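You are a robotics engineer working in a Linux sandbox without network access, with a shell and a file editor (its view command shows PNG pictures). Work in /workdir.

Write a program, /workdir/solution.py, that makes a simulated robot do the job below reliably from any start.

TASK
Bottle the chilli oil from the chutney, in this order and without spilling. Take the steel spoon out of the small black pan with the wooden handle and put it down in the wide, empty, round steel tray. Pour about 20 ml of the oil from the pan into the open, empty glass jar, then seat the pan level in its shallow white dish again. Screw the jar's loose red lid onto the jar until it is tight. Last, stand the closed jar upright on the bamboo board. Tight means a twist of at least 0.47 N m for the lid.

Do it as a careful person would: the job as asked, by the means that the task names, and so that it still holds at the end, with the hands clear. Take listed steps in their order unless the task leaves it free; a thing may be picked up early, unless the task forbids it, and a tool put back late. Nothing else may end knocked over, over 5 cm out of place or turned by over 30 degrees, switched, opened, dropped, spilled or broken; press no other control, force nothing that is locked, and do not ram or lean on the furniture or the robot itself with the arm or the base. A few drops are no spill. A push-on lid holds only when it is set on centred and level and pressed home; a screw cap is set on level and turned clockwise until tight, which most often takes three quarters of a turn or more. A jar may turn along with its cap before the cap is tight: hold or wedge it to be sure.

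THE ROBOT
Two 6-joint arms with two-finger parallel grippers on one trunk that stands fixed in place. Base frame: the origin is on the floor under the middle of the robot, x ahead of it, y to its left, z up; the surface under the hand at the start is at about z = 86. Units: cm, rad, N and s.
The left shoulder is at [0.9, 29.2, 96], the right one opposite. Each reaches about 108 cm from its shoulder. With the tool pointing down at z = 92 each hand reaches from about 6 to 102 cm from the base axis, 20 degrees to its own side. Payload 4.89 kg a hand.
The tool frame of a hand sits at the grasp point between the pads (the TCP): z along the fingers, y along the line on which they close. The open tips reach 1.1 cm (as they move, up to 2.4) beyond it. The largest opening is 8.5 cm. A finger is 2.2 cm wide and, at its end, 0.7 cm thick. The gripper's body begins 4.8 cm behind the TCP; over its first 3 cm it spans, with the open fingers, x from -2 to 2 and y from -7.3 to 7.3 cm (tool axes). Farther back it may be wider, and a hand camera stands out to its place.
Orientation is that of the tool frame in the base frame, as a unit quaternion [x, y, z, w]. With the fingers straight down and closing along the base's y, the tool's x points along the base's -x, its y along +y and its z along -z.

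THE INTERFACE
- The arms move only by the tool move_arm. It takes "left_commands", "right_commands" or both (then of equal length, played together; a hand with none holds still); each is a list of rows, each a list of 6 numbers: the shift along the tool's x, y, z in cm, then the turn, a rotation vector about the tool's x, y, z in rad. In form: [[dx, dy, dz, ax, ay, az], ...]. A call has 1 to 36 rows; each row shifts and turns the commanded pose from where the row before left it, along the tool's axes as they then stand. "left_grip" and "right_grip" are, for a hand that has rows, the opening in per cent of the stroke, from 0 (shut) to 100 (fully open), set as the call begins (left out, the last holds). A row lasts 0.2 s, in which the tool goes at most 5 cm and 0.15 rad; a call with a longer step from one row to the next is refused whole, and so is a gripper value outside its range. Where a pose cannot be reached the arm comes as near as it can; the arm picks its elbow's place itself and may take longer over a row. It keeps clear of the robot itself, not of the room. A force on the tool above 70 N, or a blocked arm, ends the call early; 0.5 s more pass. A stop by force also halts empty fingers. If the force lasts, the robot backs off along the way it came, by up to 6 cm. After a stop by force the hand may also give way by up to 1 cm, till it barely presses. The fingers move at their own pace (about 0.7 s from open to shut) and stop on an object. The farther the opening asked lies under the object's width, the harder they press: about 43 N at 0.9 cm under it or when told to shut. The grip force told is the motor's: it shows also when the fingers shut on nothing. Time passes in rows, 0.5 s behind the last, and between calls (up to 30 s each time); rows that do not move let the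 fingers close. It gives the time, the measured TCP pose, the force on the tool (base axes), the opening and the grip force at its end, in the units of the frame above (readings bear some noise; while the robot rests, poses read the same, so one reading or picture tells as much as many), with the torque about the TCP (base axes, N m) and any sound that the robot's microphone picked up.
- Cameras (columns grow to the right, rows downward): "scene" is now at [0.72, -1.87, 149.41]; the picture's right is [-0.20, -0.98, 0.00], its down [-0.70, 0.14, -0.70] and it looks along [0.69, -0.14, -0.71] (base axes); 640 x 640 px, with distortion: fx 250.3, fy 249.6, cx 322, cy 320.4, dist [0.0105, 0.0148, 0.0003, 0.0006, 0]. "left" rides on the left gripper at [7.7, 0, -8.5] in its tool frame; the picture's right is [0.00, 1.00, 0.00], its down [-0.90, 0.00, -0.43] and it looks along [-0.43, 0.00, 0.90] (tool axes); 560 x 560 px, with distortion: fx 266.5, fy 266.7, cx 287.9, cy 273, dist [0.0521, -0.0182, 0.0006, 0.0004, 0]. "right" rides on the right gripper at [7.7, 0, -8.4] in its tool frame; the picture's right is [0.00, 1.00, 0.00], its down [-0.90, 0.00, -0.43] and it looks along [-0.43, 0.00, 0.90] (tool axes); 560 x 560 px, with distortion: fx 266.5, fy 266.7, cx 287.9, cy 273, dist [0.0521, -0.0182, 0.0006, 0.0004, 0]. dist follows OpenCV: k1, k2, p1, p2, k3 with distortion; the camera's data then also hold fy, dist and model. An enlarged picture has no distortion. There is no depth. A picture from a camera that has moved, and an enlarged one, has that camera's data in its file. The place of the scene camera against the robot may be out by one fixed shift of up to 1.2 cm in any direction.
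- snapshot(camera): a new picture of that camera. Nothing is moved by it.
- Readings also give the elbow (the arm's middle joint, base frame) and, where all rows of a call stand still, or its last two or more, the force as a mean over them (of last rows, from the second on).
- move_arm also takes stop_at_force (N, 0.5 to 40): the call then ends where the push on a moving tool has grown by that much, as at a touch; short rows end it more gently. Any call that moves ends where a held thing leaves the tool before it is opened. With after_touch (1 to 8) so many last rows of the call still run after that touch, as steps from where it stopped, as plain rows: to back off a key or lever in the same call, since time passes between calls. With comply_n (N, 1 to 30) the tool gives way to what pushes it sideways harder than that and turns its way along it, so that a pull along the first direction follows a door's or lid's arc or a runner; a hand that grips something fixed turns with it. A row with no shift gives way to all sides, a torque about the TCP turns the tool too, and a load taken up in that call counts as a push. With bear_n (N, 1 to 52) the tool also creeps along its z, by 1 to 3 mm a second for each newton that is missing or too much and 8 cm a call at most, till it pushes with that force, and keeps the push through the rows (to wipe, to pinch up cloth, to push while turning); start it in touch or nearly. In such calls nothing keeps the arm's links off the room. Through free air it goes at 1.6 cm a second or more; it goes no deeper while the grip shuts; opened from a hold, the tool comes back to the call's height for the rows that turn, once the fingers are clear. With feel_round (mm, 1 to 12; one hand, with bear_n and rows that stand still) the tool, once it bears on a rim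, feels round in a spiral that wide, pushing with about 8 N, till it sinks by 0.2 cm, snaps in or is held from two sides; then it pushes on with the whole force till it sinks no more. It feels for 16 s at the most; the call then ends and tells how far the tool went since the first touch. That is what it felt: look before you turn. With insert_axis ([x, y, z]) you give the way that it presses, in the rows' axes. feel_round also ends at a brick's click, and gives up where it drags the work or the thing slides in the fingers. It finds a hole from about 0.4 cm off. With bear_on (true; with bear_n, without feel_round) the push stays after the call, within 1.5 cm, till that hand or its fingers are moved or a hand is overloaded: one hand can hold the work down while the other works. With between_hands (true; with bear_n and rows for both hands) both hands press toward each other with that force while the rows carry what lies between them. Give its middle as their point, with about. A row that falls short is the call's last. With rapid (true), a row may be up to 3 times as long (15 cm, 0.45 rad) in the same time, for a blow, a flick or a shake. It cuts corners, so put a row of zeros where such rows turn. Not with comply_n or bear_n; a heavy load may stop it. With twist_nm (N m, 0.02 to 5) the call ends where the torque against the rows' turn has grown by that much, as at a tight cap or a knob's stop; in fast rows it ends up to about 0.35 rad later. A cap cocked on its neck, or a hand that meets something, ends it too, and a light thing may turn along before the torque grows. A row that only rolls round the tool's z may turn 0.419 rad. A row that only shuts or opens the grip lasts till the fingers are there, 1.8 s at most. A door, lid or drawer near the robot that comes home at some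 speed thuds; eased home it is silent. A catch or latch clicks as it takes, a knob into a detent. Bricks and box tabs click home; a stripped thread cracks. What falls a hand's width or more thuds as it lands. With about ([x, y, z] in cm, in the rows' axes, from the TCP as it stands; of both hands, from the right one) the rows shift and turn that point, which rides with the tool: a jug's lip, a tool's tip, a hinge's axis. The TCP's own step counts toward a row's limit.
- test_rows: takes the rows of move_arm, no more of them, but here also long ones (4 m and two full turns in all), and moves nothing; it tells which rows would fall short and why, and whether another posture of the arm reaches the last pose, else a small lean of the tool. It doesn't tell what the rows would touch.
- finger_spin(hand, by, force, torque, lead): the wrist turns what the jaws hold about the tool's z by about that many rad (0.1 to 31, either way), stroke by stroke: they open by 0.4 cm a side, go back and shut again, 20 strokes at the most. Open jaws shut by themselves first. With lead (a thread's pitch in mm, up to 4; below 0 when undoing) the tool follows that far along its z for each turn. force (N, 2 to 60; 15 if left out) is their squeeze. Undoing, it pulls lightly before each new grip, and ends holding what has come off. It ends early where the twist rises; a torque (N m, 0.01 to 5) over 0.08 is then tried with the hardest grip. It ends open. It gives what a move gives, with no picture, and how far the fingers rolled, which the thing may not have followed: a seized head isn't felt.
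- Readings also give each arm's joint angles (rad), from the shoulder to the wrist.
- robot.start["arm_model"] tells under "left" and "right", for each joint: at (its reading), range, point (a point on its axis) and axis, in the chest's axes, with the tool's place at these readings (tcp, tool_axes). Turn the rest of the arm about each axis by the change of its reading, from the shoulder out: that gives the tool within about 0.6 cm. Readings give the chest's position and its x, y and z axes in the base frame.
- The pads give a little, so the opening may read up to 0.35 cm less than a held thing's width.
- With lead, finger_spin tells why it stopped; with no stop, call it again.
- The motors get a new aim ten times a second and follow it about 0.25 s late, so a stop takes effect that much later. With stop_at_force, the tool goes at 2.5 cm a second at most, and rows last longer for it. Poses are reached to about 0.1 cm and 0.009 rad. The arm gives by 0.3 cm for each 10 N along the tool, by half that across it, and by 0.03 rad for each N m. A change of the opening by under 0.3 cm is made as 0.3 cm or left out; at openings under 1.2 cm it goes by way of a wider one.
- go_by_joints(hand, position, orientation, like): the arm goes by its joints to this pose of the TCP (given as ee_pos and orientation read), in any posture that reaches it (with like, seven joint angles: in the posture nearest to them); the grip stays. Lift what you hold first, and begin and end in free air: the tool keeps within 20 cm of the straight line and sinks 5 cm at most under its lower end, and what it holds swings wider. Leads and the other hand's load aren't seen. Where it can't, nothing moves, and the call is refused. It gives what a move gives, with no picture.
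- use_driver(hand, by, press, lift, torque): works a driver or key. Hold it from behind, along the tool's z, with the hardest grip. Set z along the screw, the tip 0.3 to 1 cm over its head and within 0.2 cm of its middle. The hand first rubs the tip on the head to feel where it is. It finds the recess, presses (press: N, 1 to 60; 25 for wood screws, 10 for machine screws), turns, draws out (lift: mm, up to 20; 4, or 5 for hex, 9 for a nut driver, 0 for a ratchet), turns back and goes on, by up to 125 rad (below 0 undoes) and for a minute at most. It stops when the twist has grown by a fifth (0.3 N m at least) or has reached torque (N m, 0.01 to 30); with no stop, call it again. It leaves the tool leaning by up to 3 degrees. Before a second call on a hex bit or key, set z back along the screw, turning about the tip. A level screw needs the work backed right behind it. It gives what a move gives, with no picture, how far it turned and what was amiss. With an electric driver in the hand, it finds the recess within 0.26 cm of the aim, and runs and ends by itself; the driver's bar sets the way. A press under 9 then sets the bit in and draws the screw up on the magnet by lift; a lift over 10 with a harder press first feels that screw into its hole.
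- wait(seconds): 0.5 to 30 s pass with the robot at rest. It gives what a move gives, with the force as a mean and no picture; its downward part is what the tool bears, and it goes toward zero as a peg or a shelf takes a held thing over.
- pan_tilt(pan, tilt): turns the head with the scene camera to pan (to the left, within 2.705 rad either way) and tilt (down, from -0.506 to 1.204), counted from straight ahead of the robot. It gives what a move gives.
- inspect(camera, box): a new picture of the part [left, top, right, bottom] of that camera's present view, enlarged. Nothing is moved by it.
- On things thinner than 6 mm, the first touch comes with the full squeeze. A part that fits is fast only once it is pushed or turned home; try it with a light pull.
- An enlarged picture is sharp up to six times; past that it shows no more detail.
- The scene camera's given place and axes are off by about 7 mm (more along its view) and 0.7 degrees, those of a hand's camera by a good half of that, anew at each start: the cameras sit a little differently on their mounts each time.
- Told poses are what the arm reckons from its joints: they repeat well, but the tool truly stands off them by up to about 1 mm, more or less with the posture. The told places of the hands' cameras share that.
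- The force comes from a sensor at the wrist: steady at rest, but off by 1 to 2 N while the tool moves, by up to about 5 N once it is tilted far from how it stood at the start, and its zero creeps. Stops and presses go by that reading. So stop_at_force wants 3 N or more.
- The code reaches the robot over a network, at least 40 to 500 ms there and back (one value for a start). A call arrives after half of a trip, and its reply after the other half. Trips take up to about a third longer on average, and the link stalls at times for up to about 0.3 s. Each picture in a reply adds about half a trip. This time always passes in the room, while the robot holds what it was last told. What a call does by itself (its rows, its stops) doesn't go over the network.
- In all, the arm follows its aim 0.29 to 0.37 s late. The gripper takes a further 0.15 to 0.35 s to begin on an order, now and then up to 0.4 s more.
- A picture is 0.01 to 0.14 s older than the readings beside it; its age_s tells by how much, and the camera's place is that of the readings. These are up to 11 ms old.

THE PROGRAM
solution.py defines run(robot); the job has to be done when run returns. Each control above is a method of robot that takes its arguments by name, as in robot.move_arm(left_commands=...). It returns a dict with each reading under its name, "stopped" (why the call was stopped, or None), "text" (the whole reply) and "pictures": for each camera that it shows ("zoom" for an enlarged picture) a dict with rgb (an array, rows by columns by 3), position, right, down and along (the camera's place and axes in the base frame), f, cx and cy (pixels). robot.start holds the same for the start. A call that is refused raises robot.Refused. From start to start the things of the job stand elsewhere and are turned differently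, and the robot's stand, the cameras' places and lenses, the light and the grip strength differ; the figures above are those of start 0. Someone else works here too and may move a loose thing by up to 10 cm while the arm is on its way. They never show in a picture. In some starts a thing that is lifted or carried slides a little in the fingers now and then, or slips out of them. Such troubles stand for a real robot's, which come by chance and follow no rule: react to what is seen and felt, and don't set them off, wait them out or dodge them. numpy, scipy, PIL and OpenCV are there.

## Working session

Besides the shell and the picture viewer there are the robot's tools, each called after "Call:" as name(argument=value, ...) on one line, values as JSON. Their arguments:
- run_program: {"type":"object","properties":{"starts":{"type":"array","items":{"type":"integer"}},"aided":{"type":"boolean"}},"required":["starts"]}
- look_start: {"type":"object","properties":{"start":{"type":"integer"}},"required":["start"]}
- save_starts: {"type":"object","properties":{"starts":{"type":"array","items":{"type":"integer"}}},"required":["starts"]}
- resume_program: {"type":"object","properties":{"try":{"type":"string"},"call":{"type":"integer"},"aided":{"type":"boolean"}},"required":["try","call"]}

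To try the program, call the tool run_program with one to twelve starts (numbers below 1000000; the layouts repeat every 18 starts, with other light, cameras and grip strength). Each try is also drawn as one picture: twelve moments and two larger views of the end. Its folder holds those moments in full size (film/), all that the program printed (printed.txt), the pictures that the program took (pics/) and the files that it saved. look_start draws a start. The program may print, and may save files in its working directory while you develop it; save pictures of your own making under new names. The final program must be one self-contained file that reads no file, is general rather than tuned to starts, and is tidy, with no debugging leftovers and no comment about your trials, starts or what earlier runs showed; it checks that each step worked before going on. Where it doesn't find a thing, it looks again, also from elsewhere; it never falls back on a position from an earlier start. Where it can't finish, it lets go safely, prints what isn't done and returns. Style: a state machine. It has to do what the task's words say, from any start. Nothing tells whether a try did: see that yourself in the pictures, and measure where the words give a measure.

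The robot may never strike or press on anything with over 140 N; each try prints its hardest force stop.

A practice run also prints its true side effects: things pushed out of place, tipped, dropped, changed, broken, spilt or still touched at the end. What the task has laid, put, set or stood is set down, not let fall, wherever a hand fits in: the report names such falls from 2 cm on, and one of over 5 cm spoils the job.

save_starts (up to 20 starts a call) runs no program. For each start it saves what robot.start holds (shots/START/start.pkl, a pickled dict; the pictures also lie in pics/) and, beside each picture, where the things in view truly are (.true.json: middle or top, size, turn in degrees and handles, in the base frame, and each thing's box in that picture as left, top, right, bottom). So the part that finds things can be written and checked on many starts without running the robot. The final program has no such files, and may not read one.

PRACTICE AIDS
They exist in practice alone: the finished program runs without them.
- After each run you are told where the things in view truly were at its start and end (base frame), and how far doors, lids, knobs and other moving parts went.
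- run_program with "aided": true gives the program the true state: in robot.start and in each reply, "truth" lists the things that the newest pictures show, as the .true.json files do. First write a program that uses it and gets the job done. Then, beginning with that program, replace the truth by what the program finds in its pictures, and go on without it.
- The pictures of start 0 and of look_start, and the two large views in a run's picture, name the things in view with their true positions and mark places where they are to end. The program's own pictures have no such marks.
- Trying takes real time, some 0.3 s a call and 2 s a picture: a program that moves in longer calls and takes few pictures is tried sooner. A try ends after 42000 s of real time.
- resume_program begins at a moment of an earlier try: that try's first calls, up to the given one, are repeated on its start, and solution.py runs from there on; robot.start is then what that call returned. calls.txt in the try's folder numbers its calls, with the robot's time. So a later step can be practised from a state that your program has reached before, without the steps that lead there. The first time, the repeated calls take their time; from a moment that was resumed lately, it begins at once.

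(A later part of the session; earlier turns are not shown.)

```bash
cd /workdir/dev; cat p3_job.py
```

```text
# ---------------------------------------------------------------- the job

Kind = namedtuple("Kind", "find outline height height_varies")
KINDS = {"jar": Kind(find_jar, RING, RING_TOP, False),
         "lid": Kind(find_lid, LID, LID_LOOSE, True),
         "closed jar": Kind(find_lid, CAP, LID_SET, True),
         "pan": Kind(find_pan, PAN, PAN_RIM, True),
         "dish": Kind(find_dish, DISH, DISH_RIM, False),
         "tray": Kind(find_tray, None, TRAY_RIM, False)}

SPOON_WIDTH, HANDLE_WIDTH, LID_WIDTH, JAR_WIDTH = (0.1, 2.0), (1.8, 3.0), (5.7, 6.4), (6.6, 7.4)
SPOON_PROFILE = [(3.5, -2.0, 0.35), (6.5, 0.1, 0.45), (9.2, 1.85, 0.7), (11.3, 2.9, 0.7)]
SPOON_GRIP, SPOON_RISE = 9.2, 1.85       # from the middle of the pan's rim
Pinch = namedtuple("Pinch", "reach opening")   # from the spoon's middle; light, so that it does not flip
AT_THE_END, AT_THE_ARCH = Pinch(6.0, 0.9), Pinch(1.5, 0.35)
HANDLE_GRIP, HANDLE_DIP = 12.7, 39.0     # held so, the handle's tail bears on the palm
LID_UNDER_TCP, LID_OPENING = 0.45, 7.4
WRIST_SWING = 74.0                       # of one stroke on the lid, clear of the other hand
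GIVE = 0.025                             # cm that the wrist gives way for each N while it screws

# The right arm works from above on the spoon, then turns its wrist over to work from the front.
FROM_ABOVE = Pose(np.array([45.0, -32.0, 118.0]), aim(200))
FROM_FRONT = Pose(np.array([55.0, -32.0, 112.0]), aim(20, HANDLE_DIP))
FRONT_JOINTS = np.radians([-19, -4, 0, 101, -40, -61, -27])

GOALS = SPOON_LAID, OIL_POURED, PAN_SEATED, LID_SCREWED, JAR_STOOD = (
    "spoon in the tray", "about 20 ml of oil in the jar", "pan level in its dish", "lid tight", "jar on the board")
MOST_VISITS = 6


class Job:
    """The state machine. Each state is a method that gives the name of the next."""

    def __init__(self, robot):
        self.robot = robot
        readings = dict(robot.start)
        self.left = Hand(robot, "left", readings, Pose(np.array([36.0, 40.0, 118.0]), aim(120)))
        self.right = Hand(robot, "right", readings, FROM_ABOVE)
        self.places = {}          # the middle of each thing's top, as last seen
        self.done = set()
        self.handle = None        # the azimuth in which the pan's handle points
        self.spoon = None         # the same for the spoon
        self.pinch = None         # how the spoon is held
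        self.heading = None       # of the right hand at its present work
        self.pan_in_hand = None   # the pan's pose in the right tool's axes
        self.seat = None          # the pan's pose in its dish
        self.tilt = 24.0          # the most that the pan has been tilted
        self.oil = 0.0            # ml in the jar
        self.poured = False
        self.turned = 0.0         # how far the lid has been screwed on
        self.stand = None         # the jar's place on the board

    def run(self, state="survey"):
        """Step through the states. A state that meets trouble is entered anew."""
        visits, lost = Counter(), None
        while state != "end" and visits[state] < MOST_VISITS:
            visits[state] += 1
            print(f"{self.left.readings['t']:5.0f} s  {state}")
            try:
                if lost:
                    self.search(lost)
                    lost = None
                state = self.step(state)
            except (Trouble, self.robot.Refused) as trouble:
                print(f"         {trouble}")
                lost = trouble.name if isinstance(trouble, Lost) else None
        if state != "end":
            self.give_up()
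        missing = [goal for goal in GOALS if goal not in self.done]
        print("Not done: " + "; ".join(missing) if missing else "The job is done.")

    def step(self, state):
        return getattr(self, state)()

    def give_up(self):
        for let_go in self.level_pan, self.left.put_back, self.release_jar, self.right.put_back:
            try:
                let_go()
            except (Trouble, self.robot.Refused) as trouble:
                print(f"         {trouble}")

    # ------------------------------------------------------------ finding things

    def search(self, *names):
        """Find things on the counter with the head's camera, the hands out of its way."""
        self.level_pan()
        self.left.withdraw()
        self.release_jar()
        self.right.withdraw()
        for pan in 0.0, 0.5, -0.5:
            self.robot.pan_tilt(pan=pan, tilt=0.8)
            view = View(self.robot.snapshot(camera="scene")["pictures"]["scene"])
            found = {name: KINDS[name].find(view, self.places[name], 25) if name in self.places
                     else KINDS[name].find(view, np.array([55, 0, KINDS[name].height]), 52) for name in names}
            self.places.update({name: place for name, place in found.items() if place is not None})
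            names = [name for name in names if found[name] is None]
            if not names:
                return
        raise Trouble(f"found no {' and no '.join(names)}")

    def spot(self, view, name):
        """Find a thing near its last place; gives how far from there it is."""
        kind, last = KINDS[name], self.places[name]
        place = kind.find(view, last, 14)
        if place is None:
            raise Lost(name)
        if kind.outline:
            fit = fit_outline(view, kind.outline, place)
            if kind.height_varies:
                fit = fit_outline(view, kind.outline, fit.centre, freedom=3, spans=(0.5, 0.25, 0.15))
            if fit.share < 0.3:
                raise Lost(name)
            place = fit.centre
        self.places[name] = place
        return apart(place, last)

    def close_in(self, hand, name, hover, **options):
        """Go to hover(place) till a look from there shows the thing at that place; gives the view."""
        for _ in range(4):
            hand.travel(hover(self.places[name]), **options)
            view = hand.look()
            if self.spot(view, name) < 1.5:
                return view
        raise Trouble(f"the {name} does not stay put")

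    def confirm(self, hand, name):
        """Take a last look at a thing before touching it; gives the view."""
        view = hand.look()
        if self.spot(view, name) > 1.0:
            raise Trouble(f"the {name} has moved")
        return view

    def gap_to_pan(self, points):
        """How far these points are from the seated pan and its handle, seen from above."""
        off = (points - self.places["pan"]) * [1, 1, 0]
        along = np.clip(off @ level(self.handle), 0, HANDLE_END)
        return np.minimum(np.linalg.norm(off, axis=-1) - PAN_RADIUS,
                          np.linalg.norm(off - along[..., None] * level(self.handle), axis=-1) - HANDLE_RADIUS)

    def survey(self):
        self.search("pan", "jar", "lid", "tray")
        return "calibrate_left"

    def calibrate(self, hand, middle):
        """Learn how the camera sits on its mount by circling the jar."""
        self.close_in(hand, "jar", lambda jar: Pose(jar + UP * 20, aim(middle)))
        sightings = []
        for azimuth, height in (middle, 20), (middle - 90, 9), (middle, 9), (middle + 90, 9):
            hand.go(Pose(self.places["jar"] + UP * height, aim(azimuth)))
            view = hand.look()
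            self.spot(view, "jar")
            close = hand.magnify(view, self.places["jar"], 5.0)
            sightings.append((View(close.picture), fit_outline(close, RING, self.places["jar"], freedom=3).centre))
        hand.go(Pose(self.places["jar"] + UP * 15, aim(middle)))
        mount, misfit = solve_mount(sightings)
        if misfit > 0.25:
            raise Trouble("the views of the jar do not agree")
        hand.mount = mount

    def calibrate_left(self):
        self.calibrate(self.left, 120)
        self.left.withdraw()
        return "calibrate_right"

    def calibrate_right(self):
        self.calibrate(self.right, 205)
        return "take_spoon"

    # ------------------------------------------------------------ the spoon

    def note_handle(self, view):
        handle = find_handle(view, self.places["pan"])
        if handle is None:
            raise Lost("pan")
        self.handle = handle

    def spoon_grip(self, view):
        """The pose in which the jaws take the spoon that leans in the pan by its handle's edges, or None."""
        pan = self.places["pan"]
        azimuths = self.handle + np.arange(25, 335, 1.0)
        self.spoon, offset, contrast = find_spoke(view, pan, SPOON_PROFILE, azimuths, np.arange(-2, 2.1, 0.2))
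        if contrast < 0.7:
            return None
        self.heading = self.spoon + 180
        point = pan + level(self.spoon) * SPOON_GRIP + level(self.spoon + 90) * offset + UP * SPOON_RISE
        square = aim(self.heading, 90 - SPOON_SLOPE)
        outward = -np.sign(level(self.spoon + 90) @ (point - RIGHT_BASE))
        for lean in 0, 3, 6, 12:
            tool = turn(square[:, 0], lean * outward) @ square
            grip = Pose(point - tool[:, 2] * 1.5, tool)
            if self.right.can_go(shifted(grip, -7.5 * tool[:, 2]), grip, raised(grip, 8)):
                return grip
        raise Trouble("the spoon is out of reach")

    def take_spoon(self):
        hand = self.right
        if hand.holds(SPOON_WIDTH):
            return "lay_spoon"
        view = self.close_in(hand, "pan", lambda pan: Pose(pan + [-10, -4, 15], aim(200, 100)), opening=3.8)
        self.note_handle(view)
        self.places.setdefault("spoon", self.places["pan"])
        grip = self.spoon_grip(view)
        if grip:
            hand.travel(shifted(grip, -7 * grip.axes[:, 2]))
            grip = self.spoon_grip(self.confirm(hand, "pan"))
        if not grip:
            return "look_for_spoon"
        hand.go(shifted(grip, -4.5 * grip.axes[:, 2]), pace=STEADY)
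        hand.go(grip, pace=GENTLE, stop_at_force=6)
        self.pinch, self.places["spoon"] = AT_THE_END, grip.place
        hand.shut(self.pinch.opening)
        hand.go(raised(grip, 7), pace=GENTLE)
        return "lay_spoon"

    def lying_spoon(self, view, near, reach):
        """The spoon as it lies on the counter or the board, or None."""
        fits = [find_lying_spoon(view, at_height(near, surface + 0.8), reach) for surface in (COUNTER, BOARD_TOP)]
        fit = max(fits, key=lambda fit: fit.score)
        bowl = fit.middle - level(fit.azimuth) * 5
        return fit if fit.score > 0.42 and apart(bowl, self.places["pan"]) > PAN_RADIUS else None

    def look_for_spoon(self):
        """Look round the place where the spoon left the hand, then along its way to the tray."""
        pan, tray = self.places["pan"], self.places["tray"]
        for near in self.places["spoon"], (2 * pan + tray) / 3, (pan + 2 * tray) / 3:
            self.right.travel(overhead(at_height(near, CLEAR), aim(200), 3), opening=3.0)
            fit = self.lying_spoon(self.right.look(), near, 15)
            if fit:
                self.places["spoon"], self.spoon = fit.middle, fit.azimuth
                return "pick_up_spoon"
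        return "take_spoon"

    def pick_up_spoon(self):
        hand = self.right
        if hand.holds(SPOON_WIDTH):
            return "lay_spoon"
        self.heading = 110 + (self.spoon - 110) % 180
        hand.travel(overhead(self.places["spoon"], aim(self.heading), 11), opening=3.0)
        fit = self.lying_spoon(hand.look(), self.places["spoon"], 4)
        if not fit:
            return "look_for_spoon"
        self.spoon, self.pinch = fit.azimuth, AT_THE_ARCH
        self.heading += wrapped(2 * (fit.azimuth - self.heading)) / 2
        above = Pose(at_height(fit.middle + level(self.spoon) * self.pinch.reach, BOARD_TOP + 4), aim(self.heading, 88))
        hand.go(raised(above, 6), pace=STEADY)
        hand.go(above, pace=GENTLE, stop_at_force=6)
        if not hand.lower(4.5, 4):
            raise Trouble("the fingers met nothing beside the spoon")
        hand.go(raised(hand.pose, 0.15), pace=CREEP)
        hand.shut(self.pinch.opening)
        hand.go(raised(hand.pose, 4), pace=GENTLE)
        return "lay_spoon"

    def lay_spoon(self):
        hand = self.right
        if not hand.holds(SPOON_WIDTH):
            self.places["spoon"] = hand.pose.place
            return "look_for_spoon"

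        def over(tray, height=13):
            return Pose(tray + level(self.spoon) * self.pinch.reach + UP * height, aim(self.heading, 88))

        self.close_in(hand, "tray", over, pace=STEADY)
        hand.go(over(self.places["tray"], 4), pace=STEADY)
        self.confirm(hand, "tray")
        if not hand.lower(4.5, 4):
            raise Trouble("the spoon did not meet the tray")
        hand.open(3.0)
        hand.go(raised(hand.pose, 5), overhead(self.places["tray"], aim(self.heading), 14))
        view = hand.look()
        self.spot(view, "tray")
        if find_lying_spoon(view, at_height(self.places["tray"], COUNTER + 1), 3).score < 0.25:
            raise Trouble("the spoon is not in the tray")
        self.done.add(SPOON_LAID)
        return "turn_wrist"

    def turn_wrist(self):
        hand = self.right
        hand.withdraw()
        stopped = hand.call("go_by_joints", hand="right", position=FROM_FRONT.place.tolist(),
                            orientation=Rotation.from_matrix(FROM_FRONT.axes).as_quat().tolist(),
                            like=FRONT_JOINTS.tolist())
        if stopped:
            raise Trouble(f"the right hand stopped: {stopped}")
        hand.rest = FROM_FRONT
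        return "take_pan"

    # ------------------------------------------------------------ the pan

    def handle_grip(self, pan):
        tool = aim(self.handle + 180, HANDLE_DIP)
        return Pose(pan + level(self.handle) * HANDLE_GRIP - UP * HANDLE_DROP + tool[:, 2] * 1.0, tool)

    @property
    def holds_pan(self):
        return self.pan_in_hand is not None and self.right.holds(HANDLE_WIDTH)

    @property
    def pan(self):
        """The held pan's pose: the middle of its rim, x away from the handle, z out of the bowl."""
        tool = self.right.pose
        return Pose(tool.place + tool.axes @ self.pan_in_hand.place, tool.axes @ self.pan_in_hand.axes)

    def tool_for(self, pan):
        tool = pan.axes @ self.pan_in_hand.axes.T
        return Pose(pan.place - tool @ self.pan_in_hand.place, tool)

    def note_pan(self, centre, normal):
        tool = self.right.pose
        self.pan_in_hand = Pose((centre - tool.place) @ tool.axes, tool.axes.T @ axes(normal, tool.axes[:, 2]))

    def watch_pan(self):
        """Measure how the pan lies in the hand; gives the view."""
        view, pan = self.right.look(), self.pan
        fit = fit_outline(view, PAN, pan.place, pan.axes[:, 2], 5, (2.0, 1.0, 0.5, 0.25, 0.15))
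        if fit.share < 0.6 or not self.holds_pan:
            raise Trouble("the pan is not firm in the hand")
        self.note_pan(fit.centre, fit.normal)
        return view

    def carry_pan(self, *poses, pace=STEADY, **options):
        self.right.go(*[self.tool_for(pose) for pose in poses], pace=pace, **options)
< truncated lines 325-365 >
...     if not self.holds_pan:
            return "take_pan"
        self.hover_pan()
        self.close_in(hand, "jar", lambda jar: Pose(jar + level(90) * 6 + UP * 13, aim(90, 105)))
        jar = self.places["jar"]
        for azimuth in 80, 60, 100, 40, 120:
            pose = self.side_view(jar, azimuth)
            if apart(jar + level(azimuth) * 6, self.places["lid"]) > 6 and hand.can_go(*hand.way_to(pose)):
                hand.go(at_least(pose, CLEAR), raised(pose, 4))
                hand.go(pose, pace=GENTLE, stop_at_force=6)
                self.heading = azimuth_of(jar - RIGHT_BASE) + 5
                return "pour"
        raise Trouble("there is no view of the jar from the side")

    def tipped(self, tilt):
        """The pan's pose at this tilt, its lip a little past the jar's middle and its belly just clear."""
        pan = turn(level(self.heading), -tilt) @ axes(UP, level(self.heading))
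        belly = (PAN_BELLY @ [np.cos(np.radians(tilt)), -np.sin(np.radians(tilt))]).max()
        height = JAR_MOUTH + max(belly, 0.3) + 0.5 + 0.04 * max(35 - tilt, 0)
        lip = at_height(self.places["jar"], height) + level(self.heading + 90) * 0.7
        return Pose(lip - pan[:, 1] * (PAN_RADIUS + 0.1), pan)

    def tip_to(self, tilt, pace):
        now = tilt_of(self.pan.axes[:, 2])
        tilts = np.linspace(now, tilt, int(abs(tilt - now) / 6) + 2)[1:]
        self.carry_pan(*[self.tipped(t) for t in tilts], pace=pace)

    def jar_stays(self):
        """Whether the right camera still shows the jar under the pan."""
        fit = fit_outline(self.watch_pan(), RING, self.places["jar"], spans=(0.6, 0.3, 0.15))
        if fit.share < 0.35 or apart(fit.centre, self.places["jar"]) > 0.8:
            return False
        self.places["jar"] = fit.centre
        return True

    def gauge_oil(self, side, pause):
        self.left.call("wait", seconds=pause)
        jar = self.places["jar"]
        return oil_in_jar(self.left.magnify(side, at_height(jar, OIL_FLOOR + 1), 4.5), jar)

    def pour(self):
        """Tilt the pan by small steps till the level in the jar has risen enough."""
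        if not self.holds_pan:
            return "take_pan"
        self.level_pan()
        side = self.left.look()
        self.carry_pan(at_least(self.pan, self.tipped(0).place[2]), self.tipped(0))
        if not self.jar_stays():
            return "watch_jar"
        self.tip_to(max(self.tilt - 8, 24), STEADY)
        while self.oil < OIL_WANTED and self.tilt < 85:
            if not self.jar_stays():
                return "watch_jar"
            self.tilt += np.clip((OIL_WANTED + 1 - self.oil) / 4.5, 0.8, 3.0 if self.oil else 3.5)
            self.tip_to(self.tilt, GENTLE)
            for _ in range(4):
                before, self.oil = self.oil, max(self.oil, self.gauge_oil(side, 1.5))
                if self.oil < before + 0.8 or self.oil >= OIL_WANTED:
                    break
        self.tip_to(self.tilt - 15, STEADY)
        readings = [self.gauge_oil(side, pause) for pause in (2.5, 0.5)]
        self.tip_to(0, STEADY)
        self.oil = np.median(readings + [self.gauge_oil(side, 0.5)])
        print(f"         {self.oil:.0f} ml of oil are in the jar")
        if self.oil < OIL_WANTED - OIL_LEEWAY and self.tilt < 85:
            return "pour"
        self.poured = True
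        if abs(self.oil - OIL_WANTED) <= 1.5 * OIL_LEEWAY:
            self.done.add(OIL_POURED)
        return "seat_pan"

    def seat_pan(self):
        hand = self.right
        if not self.holds_pan:
            return "take_pan"
        dish = fit_outline(self.hover_pan(), DISH, self.places["dish"], spans=(1.2, 0.6, 0.3, 0.2))
        if dish.share < 0.15 or apart(dish.centre, self.places["dish"]) > 1.2:
            return "find_dish"
        self.carry_pan(raised(self.seat, 3), pace=GENTLE)
        self.watch_pan()
        self.carry_pan(raised(self.seat, 2), pace=GENTLE)
        hand.lower(2.1, 9)
        if self.pan.place[2] > self.seat.place[2] + 0.5:
            return "find_dish"
        hand.open(4.7)
        self.pan_in_hand = None
        return "check_pan"

    def find_dish(self):
        self.hover_pan()
        self.right.withdraw()
        self.close_in(self.left, "dish", lambda dish: Pose(dish + level(150) * 9 + UP * 15, aim(150, 105)))
        self.left.withdraw()
        self.seat = Pose(at_height(self.places["dish"], self.seat.place[2]), self.seat.axes)
        return "seat_pan"

    def check_pan(self):
        self.places["pan"] = self.seat.place
        self.right.go(raised(self.handle_grip(self.seat.place), 7), pace=STEADY)
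        fit = fit_outline(self.right.look(), PAN, self.seat.place, freedom=5)
        if (fit.share < 0.6 or tilt_of(fit.normal) > 3.5 or apart(fit.centre, self.places["dish"]) > 1.5
                or fit.centre[2] > PAN_RIM + 0.7):
            return "take_pan"
        self.done.add(PAN_SEATED)
        self.right.withdraw()
        return "choose_stand"

    # ------------------------------------------------------------ the lid

    def choose_stand(self):
        for offset in [-10, 16, 20], [-14, 6, 24]:
            self.left.travel(Pose(self.places["pan"] + offset, aim(140)))
            self.stand = find_stand(self.left.look(), at_height(self.places["pan"], BOARD_TOP), self.gap_to_pan)
            if self.stand is not None:
                return "stand_jar" if LID_SCREWED in self.done else "take_lid"
        raise Trouble("no free spot on the board is in sight")

    def lift_by_top(self, name, azimuth):
        """Take the lid from above, be it loose or on the jar, and lift it a little."""
        hand, tool = self.left, aim(azimuth)
        self.close_in(hand, name, lambda top: overhead(top, tool, 12), opening=STROKE)
        hand.go(Pose(self.places[name] + UP * 10, tool), Pose(self.places[name] + UP * 3.5, tool))
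        self.confirm(hand, name)
        grip = at_least(Pose(self.places[name] + UP * LID_UNDER_TCP, tool), LID_LOOSE + LID_UNDER_TCP)
        hand.go(grip, pace=GENTLE, stop_at_force=6)
        hand.shut()
        hand.go(raised(grip, 2.5), pace=GENTLE)

    def take_lid(self):
        hand = self.left
        if not hand.holds(LID_WIDTH):
            self.close_in(hand, "lid", lambda lid: overhead(lid, aim(180), 13), opening=STROKE)
            to_jar = self.places["jar"] - self.places["lid"]
            beside_jar = 4 < np.linalg.norm(to_jar[:2]) < 13
            self.lift_by_top("lid", 110 + (azimuth_of(to_jar) - 110) % 180 if beside_jar else 180)
        return "set_lid"

    def set_lid(self):
        hand = self.left
        if not hand.holds(LID_WIDTH):
            return "check_lid"
        tool = aim(azimuth_of(hand.taken.axes[:, 0]))
        view = self.close_in(hand, "jar", lambda jar: overhead(jar, tool, 6), pace=STEADY)
        lid = fit_outline(view, LID, hand.pose.place - UP * LID_UNDER_TCP, freedom=5)
        if lid.share < 0.6:
            raise Trouble("the lid is not firm in the hand")
        straighten = upright(lid.normal if tilt_of(lid.normal) > 2.5 else UP)
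        held = Pose(straighten @ (hand.pose.place - lid.centre), straighten @ tool)
        neck = at_height(self.places["jar"], LID_SET)
        hand.go(shifted(held, neck + UP * 3), pace=STEADY)
        lid = fit_outline(hand.look(), LID, hand.pose.place - held.place, freedom=3)
        held = Pose(hand.pose.place - lid.centre, held.axes)
        hand.go(shifted(held, neck + UP * 1.5), pace=GENTLE)
        if not hand.lower(2.3, 5) or hand.pose.place[2] - held.place[2] > LID_SET + 0.55:
            raise Trouble("the lid did not slip over the jar's neck")
        hand.open(LID_OPENING)
        return "check_lid"

    def check_lid(self):
        """See whether the lid sits level on the jar, askew on it, or has fallen."""
        hand, neck = self.left, at_height(self.places["jar"], LID_SET)
        self.places["lid"] = at_height(hand.pose.place, LID_LOOSE)
        hand.travel(overhead(neck, aim(azimuth_of(hand.pose.axes[:, 0])), 6), opening=STROKE)
        view = hand.look()
        top = find_lid(view, neck, 3)
        fit = top is not None and fit_outline(view, LID, top, freedom=3)
        if not fit or fit.share < 0.4 or fit.centre[2] < JAR_MOUTH - 0.5:
            return "take_lid"
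        self.places["lid"] = self.places["closed jar"] = fit.centre
        if apart(fit.centre, neck) > 0.8 or fit.centre[2] > LID_SET + 0.5:
            return "take_lid"
        self.turned = 0.0
        return "hold_jar"

    def jar_grip(self, jar, height=0.0):
        """The right hand's pose round the jar, or this much higher on the way there."""
        return Pose(at_height(jar, COUNTER + 4.35 + height) - level(self.heading) * (0.4 + height / 3),
                    aim(self.heading, 19))

    def hold_jar(self):
        hand = self.right
        self.left.withdraw()
        self.heading = azimuth_of(self.places["closed jar"] - RIGHT_BASE)
        self.close_in(hand, "closed jar", lambda jar: self.jar_grip(jar, 12), opening=STROKE)
        hand.go(self.jar_grip(self.places["closed jar"], 7), pace=STEADY)
        self.confirm(hand, "closed jar")
        jar = self.places["closed jar"]
        hand.go(self.jar_grip(jar, 6), self.jar_grip(jar), pace=GENTLE, stop_at_force=5)
        hand.shut()
        if not hand.holds(JAR_WIDTH):
            raise Trouble("the jar is not in the hand")
        self.places["jar"] = at_height(jar, RING_TOP)
        return "screw_lid"

    def release_jar(self):
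        if self.right.holds(JAR_WIDTH):
            self.right.open()
            self.right.go(shifted(self.right.pose, UP * 2 - level(self.heading) * 8), pace=STEADY)
            self.right.withdraw()

    def grip_lid(self, axis, way):
        """Take a new grip on the jar's lid, for a stroke to the right (1) or to the left (-1)."""
        hand = self.left
        grip = Pose(at_height(axis, LID_SET + 0.3), aim(self.heading + way * WRIST_SWING / 2))
        if hand.holds():
            hand.open(LID_OPENING)
        hand.go(grip)
        hand.go(grip, pace=GENTLE)        # opening jaws let the wrist yield, so the first try falls aside
        hand.shut()
        if not hand.holds(LID_WIDTH):
            raise Trouble("the lid is not in the hand")

    def turn_lid(self, angle, **options):
        """Turn the lid along its thread; gives whether the turn was stopped."""
        hand, count = self.left, int(abs(angle) / 3) + 1
        start = hand.pose
        stopped = hand.play([[0, 0, THREAD_PITCH * angle / 360 / count, 0, 0, np.radians(angle) / count]] * count,
                            **options)
        self.turned += np.degrees(turn_between(start, hand.pose)[2])
        return bool(stopped)

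    def screw_lid(self):
        hand = self.left
        if not self.right.holds(JAR_WIDTH):
            return "hold_jar"
        if hand.holds():
            hand.open(LID_OPENING)
        tool = aim(self.heading + WRIST_SWING / 2)
        self.close_in(hand, "closed jar", lambda top: Pose(top + UP * 4, tool), opening=LID_OPENING)
        axis, unloaded = self.places["closed jar"].copy(), hand.read("force")
        hand.go(Pose(axis + UP * 0.6, tool), pace=GENTLE, stop_at_force=6)
        snug = False
        while not snug and self.turned < 720:
            self.grip_lid(axis, 1)
            snug = self.turn_lid(WRIST_SWING, twist_nm=TWIST_SNUG)
            axis += GIVE * (hand.read("force") - unloaded) * (not snug)
        self.places["closed jar"] = at_height(axis, LID_TIGHT)
        if snug and self.turned > 120:
            return "tighten_lid"
        return "unscrew_lid"

    def unscrew_lid(self):
        """The lid jams early or never bites, so it has to be set anew."""
        self.turned = min(self.turned, 120)
        while self.turned > -30:
            self.grip_lid(self.places["closed jar"], -1)
            if self.turn_lid(-WRIST_SWING):
                raise Trouble("the lid does not turn back")
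        self.left.open(LID_OPENING)
        self.release_jar()
        self.places["lid"] = at_height(self.places["closed jar"], LID_SET)
        return "take_lid"

    def tighten_lid(self):
        """Go on by small steps till the twist, read at rest, is well over what is asked."""
        hand = self.left
        self.grip_lid(self.places["closed jar"], 1)
        slack, twists = hand.read("ft_torque")[2], [0.0]
        while max(twists) < TWIST_WANTED and len(twists) < 20 and len(twists) - np.argmax(twists) < 5:
            self.turn_lid(2.0)
            twists.append(hand.read("ft_torque")[2] - slack)
        print(f"         the lid took {max(twists):.2f} N m after {self.turned:.0f} degrees")
        if max(twists) < TWIST_ENOUGH:
            raise Trouble("the lid is not tight yet")
        self.done.add(LID_SCREWED)
        return "stand_jar"

    # ------------------------------------------------------------ the closed jar

    def way_to_stand(self, jar):
        """The shortest way with one corner that keeps the jar clear of the pan; gives the corner."""
        corners = (jar + self.stand) / 2 + np.arange(0, 25, 2.0)[:, None, None] * level(np.arange(0, 360, 30))
        shares = np.linspace(0, 1, 20)[:, None]
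        for corner in corners.reshape(-1, 3):
            way = np.r_[jar + shares * (corner - jar), corner + shares * (self.stand - corner)]
            if self.gap_to_pan(way).min() > min(JAR_RADIUS + 3, self.gap_to_pan(jar) - 0.1):
                return corner
        raise Trouble("there is no way round the pan")

    def stand_jar(self):
        hand = self.left
        self.release_jar()
        if not hand.holds(LID_WIDTH):
            return "check_jar"
        on_board = LID_TIGHT + BOARD_TOP - COUNTER + 0.55
        start = at_least(hand.pose, on_board + 1.2)
        hand.go(start, pace=GENTLE)
        corner = self.way_to_stand(start.place)
        hand.go(*[Pose(at_height(point, start.place[2]), start.axes) for point in (corner, self.stand)], pace=STEADY)
        if not hand.lower(start.place[2] - on_board + 1.0, 4):
            raise Trouble("the jar did not meet the board")
        hand.open()
        return "check_jar"

    def check_jar(self):
        """See whether the closed jar stands on the board, and take it up again if it does not."""
        hand = self.left
        if not hand.holds(LID_WIDTH):
            on_board = LID_TIGHT + BOARD_TOP - COUNTER
            self.places["closed jar"] = at_height(hand.pose.place, on_board)
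            azimuth = azimuth_of(hand.pose.axes[:, 0])
            self.close_in(hand, "closed jar", lambda top: overhead(top, aim(azimuth), 7), opening=STROKE)
            top = self.places["closed jar"]
            if apart(top, self.stand) < 2.5 and abs(top[2] - on_board) < 0.7:
                self.done.add(JAR_STOOD)
                hand.withdraw()
                return "end"
            self.lift_by_top("closed jar", azimuth)
        return "stand_jar"


def run(robot):
    Job(robot).run()
```

```bash
cd /workdir/dev; cat tail.py; echo ------; cat lib.py; echo ------; cat ed.py; echo -----; cat build.sh show.sh; echo ----; ls /workdir /workdir/*/ | head -150
```

```text
import pickle, glob
RESUME = None
def log(*a, to='log.txt'):
    with open(to, 'a') as f: f.write(' '.join(str(round(float(x), 2)) if isinstance(x, (float, np.floating)) else str(x) for x in a) + '\n')
def print(*a):
    log(*a); log(*a, to='trace.txt')
def trace(*a): log('      ', *a, to='trace.txt')
class Counting:
    def __init__(s, robot, n=0): s._r, s.n = robot, n
    def __getattr__(s, k):
        v = getattr(s._r, k)
        if k in ('start', 'Refused'): return v
        def f(**a):
            s.n += 1
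            r = v(**a)
            if k == 'test_rows':
                if 'every row is in reach' not in r['text']: print('   TEST', r['text'][:200])
                return r
            if k == 'move_arm':
                h = 'left' if 'left_commands' in a else 'right'
                trace(s.n, r['t'], h[0].upper(), len(a[h + '_commands']), np.array(r[h + '_ee_pos']), 'F', np.array(r[h + '_force']), 'Tz', r[h + '_ft_torque'][2], 'w', r[h + '_width'], r[h + '_grasp_force'], (r['stopped'] or '')[:75])
            if any(w in r['text'] for w in ('short', 'heard', 'sound', 'thud', 'click', 'crack', 'left the')):
                print('   TEXT', s.n, [l[:150] for l in r['text'].split('\n') if not l.startswith(('left_', 'right_', 'chest', 'head', 'left joints', 'right joints'))])
            return r
        return f
def traced(name, show):
    f = globals()[name]
    def g(*a, **k):
        r = f(*a, **k); trace(name, *show(a, k, r)); return r
    globals()[name] = g
NAMES = {RING: 'ring', LID: 'lid', CAP: 'cap', PAN: 'pan', DISH: 'dish'}
traced('fit_outline', lambda a, k, r: (NAMES[a[1]], k.get('freedom', a[4] if len(a) > 4 else 2), r.centre, 'd', r.centre - a[2], 'tilt', tilt_of(r.normal), 'share', r.share))
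traced('find_handle', lambda a, k, r: (r,))
traced('find_spoke', lambda a, k, r: r)
traced('find_lying_spoon', lambda a, k, r: r)
traced('find_stand', lambda a, k, r: (r,))
traced('oil_in_jar', lambda a, k, r: (r,))
traced('solve_mount', lambda a, k, r: (r[0][:3], np.degrees(r[0][3:]), r[1]))
def dump(job, name):
    d = {k: v for k, v in job.__dict__.items() if k not in ('robot', 'left', 'right')}
    d['hands'] = {h.side: {k: v for k, v in h.__dict__.items() if k not in ('robot', 'readings')} for h in (job.left, job.right)}
    pickle.dump(plain(d), open(f'state_{job.robot.n:03d}_{name}.pkl', 'wb'))
    trace('places', {k: v.round(1).tolist() for k, v in job.places.items()}, 'tilt', job.tilt)
def plain(v):
    if isinstance(v, tuple) and hasattr(v, '_fields'): return ('NT', type(v).__name__, [plain(x) for x in v])
    if isinstance(v, dict) and not isinstance(v, Counter): return {k: plain(x) for k, x in v.items()}
    return v
def rich(v):
    if isinstance(v, tuple) and v and isinstance(v[0], str) and v[0] == 'NT': return globals()[v[1]](*[rich(x) for x in v[2]])
    if isinstance(v, dict) and not isinstance(v, Counter): return {k: rich(x) for k, x in v.items()}
    return v
def restored(robot, path):
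    job = Job(Counting(robot, int(path.split('state_')[1][:3])))
    job.left.call('wait', seconds=0.5)
    d = rich(pickle.load(open(path, 'rb')))
    for h in job.left, job.right: h.__dict__.update(d['hands'][h.side])
    del d['hands']; job.__dict__.update(d)
    return job
_step = Job.step
def step(job, state):
    dump(job, state)
    return _step(job, state)
Job.step = step
def run(robot):
    np.set_printoptions(precision=2, suppress=True, linewidth=200)
    if RESUME: restored(robot, glob.glob('/workdir/runs/' + RESUME[0] + '*')[0]).run(RESUME[1])
    else: Job(Counting(robot)).run()
------
import json, glob, time, sys, pickle
sys.path.insert(0,"/workdir/dev")
exec(open('/workdir/dev/p1_vision.py').read()+open('/workdir/dev/p2_motion.py').read()+open('/workdir/dev/p3_job.py').read())
from PIL import Image
np.set_printoptions(precision=2,suppress=True,linewidth=200)
def pic(run,n):
    f=glob.glob(f'/workdir/runs/{run:03d}_*/pics/{n:03d}_*.png')[0] if isinstance(run,int) else run
    d=json.load(open(f[:-4]+'.json')); d['rgb']=np.array(Image.open(f).convert('RGB')); return d
def mnt(*a): return np.r_[a[:3],np.radians(a[3:])]
def draw(view,pts,col=(0,255,0),k=1,im=None):
    im=cv2.resize(view.picture['rgb'],None,fx=k,fy=k,interpolation=cv2.INTER_CUBIC) if im is None else im
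    for u in view.project(np.reshape(pts,(-1,3))): cv2.circle(im,tuple(((u+.5)*k-.5).round().astype(int).tolist()),1,col,-1)
    return im
def circle(c,r,step=6): return c+r*level(np.arange(0,360,step))
def save(ims,f='/tmp/m.png'): Image.fromarray(np.hstack(ims)).save(f)
def V_(run,n,m=np.zeros(6)): return View(pic(glob.glob(f'/workdir/runs/{run}/pics/{n:03d}_*.png')[0],0),m)
------
import re,sys
def sub(f,a,b):
    s=open('/workdir/dev/'+f).read(); assert s.count(a)==1,(f,a,s.count(a)); open('/workdir/dev/'+f,'w').write(s.replace(a,b))
def fn(f,name,new):
    """replace a def (method or function) by name"""
    s=open('/workdir/dev/'+f).read()
    m=re.search(r'^( *)def '+name+r'\(.*?(?=\n+\1(?:def |@|# ---)|\n\n\n|\n*\Z)',s,re.S|re.M); assert m,name
    open('/workdir/dev/'+f,'w').write(s[:m.start()]+new.strip('\n')+s[m.end():])
V,M,J='p1_vision.py','p2_motion.py','p3_job.py'
-----
cd /workdir/dev; cat p1_vision.py p2_motion.py p3_job.py "$@" > ../solution.py; python3 -m py_compile ../solution.py; rm -rf ../__pycache__
for d in /workdir/runs/$1_*; do echo "== $(basename $d)"; grep -v -E 'survey|calibrate_' $d/log.txt | sed "s/stopped in row//; s/; the commanded pose is now the measured one//; s/hand would fall short//" | cut -c1-130 | awk '{printf "%s|", $0} END {print ""}' | sed 's/  */ /g; s/ s / /g' | cut -c1-${2:-900}; done
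----
/workdir:
dev
pics
runs
shots
solution.py
start0

/workdir/dev/:
base.py
build.sh
cal0.py
e1.py
e2.py
e3.py
e4.py
e5.py
e6.py
e7.py
e8.py
ed.py
exp.py
fit0.py
h3.py
kin.py
kinlib.py
lay.py
lib.py
mont.py
p1_old.py
p1_vision.py
p2_motion.py
p2_old.py
p3_job.py
p3_old.py
plot.py
show.sh
t1.py
t2.py
t3.py
t4.py
t5.py
tail.py
topng.py
x1.py

/workdir/pics/:

/workdir/runs/:
002_start0
003_start0
004_start0
005_start0
006_start0
007_start0
008_start0
009_start0
010_start0
011_start0
012_start1
012_start13
012_start5
012_start9
013_start13
014_start0
014_start1
014_start2
014_start5
014_start6
014_start7
015_start0
015_start5
015_start7

/workdir/shots/:
0
1
10
11
12
13
14
15
16
17
2
3
4
5
6
7
8
9

/workdir/start0/:
pics
```

```bash
cd /workdir/dev; sed -n 268,330p p3_job.py
```

```text
        if not hand.lower(4.5, 4):
            raise Trouble("the spoon did not meet the tray")
        hand.open(3.0)
        hand.go(raised(hand.pose, 5), overhead(self.places["tray"], aim(self.heading), 14))
        view = hand.look()
        self.spot(view, "tray")
        if find_lying_spoon(view, at_height(self.places["tray"], COUNTER + 1), 3).score < 0.25:
            raise Trouble("the spoon is not in the tray")
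        self.done.add(SPOON_LAID)
        return "turn_wrist"

    def turn_wrist(self):
        hand = self.right
        hand.withdraw()
        stopped = hand.call("go_by_joints", hand="right", position=FROM_FRONT.place.tolist(),
                            orientation=Rotation.from_matrix(FROM_FRONT.axes).as_quat().tolist(),
                            like=FRONT_JOINTS.tolist())
        if stopped:
            raise Trouble(f"the right hand stopped: {stopped}")
        hand.rest = FROM_FRONT
        return "take_pan"

    # ------------------------------------------------------------ the pan

    def handle_grip(self, pan):
        tool = aim(self.handle + 180, HANDLE_DIP)
        return Pose(pan + level(self.handle) * HANDLE_GRIP - UP * HANDLE_DROP + tool[:, 2] * 1.0, tool)

    @property
    def holds_pan(self):
        return self.pan_in_hand is not None and self.right.holds(HANDLE_WIDTH)

    @property
    def pan(self):
        """The held pan's pose: the middle of its rim, x away from the handle, z out of the bowl."""
        tool = self.right.pose
        return Pose(tool.place + tool.axes @ self.pan_in_hand.place, tool.axes @ self.pan_in_hand.axes)

    def tool_for(self, pan):
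        tool = pan.axes @ self.pan_in_hand.axes.T
        return Pose(pan.place - tool @ self.pan_in_hand.place, tool)

    def note_pan(self, centre, normal):
        tool = self.right.pose
        self.pan_in_hand = Pose((centre - tool.place) @ tool.axes, tool.axes.T @ axes(normal, tool.axes[:, 2]))

    def watch_pan(self):
        """Measure how the pan lies in the hand; gives the view."""
        view, pan = self.right.look(), self.pan
        fit = fit_outline(view, PAN, pan.place, pan.axes[:, 2], 5, (2.0, 1.0, 0.5, 0.25, 0.15))
        if fit.share < 0.6 or not self.holds_pan:
            raise Trouble("the pan is not firm in the hand")
        self.note_pan(fit.centre, fit.normal)
        return view

    def carry_pan(self, *poses, pace=STEADY, **options):
        self.right.go(*[self.tool_for(pose) for pose in poses], pace=pace, **options)

    def level_pan(self):
        if self.holds_pan and tilt_of(self.pan.axes[:, 2]) > 15:
            self.tip_to(0, STEADY)

    def hover_pan(self):
```

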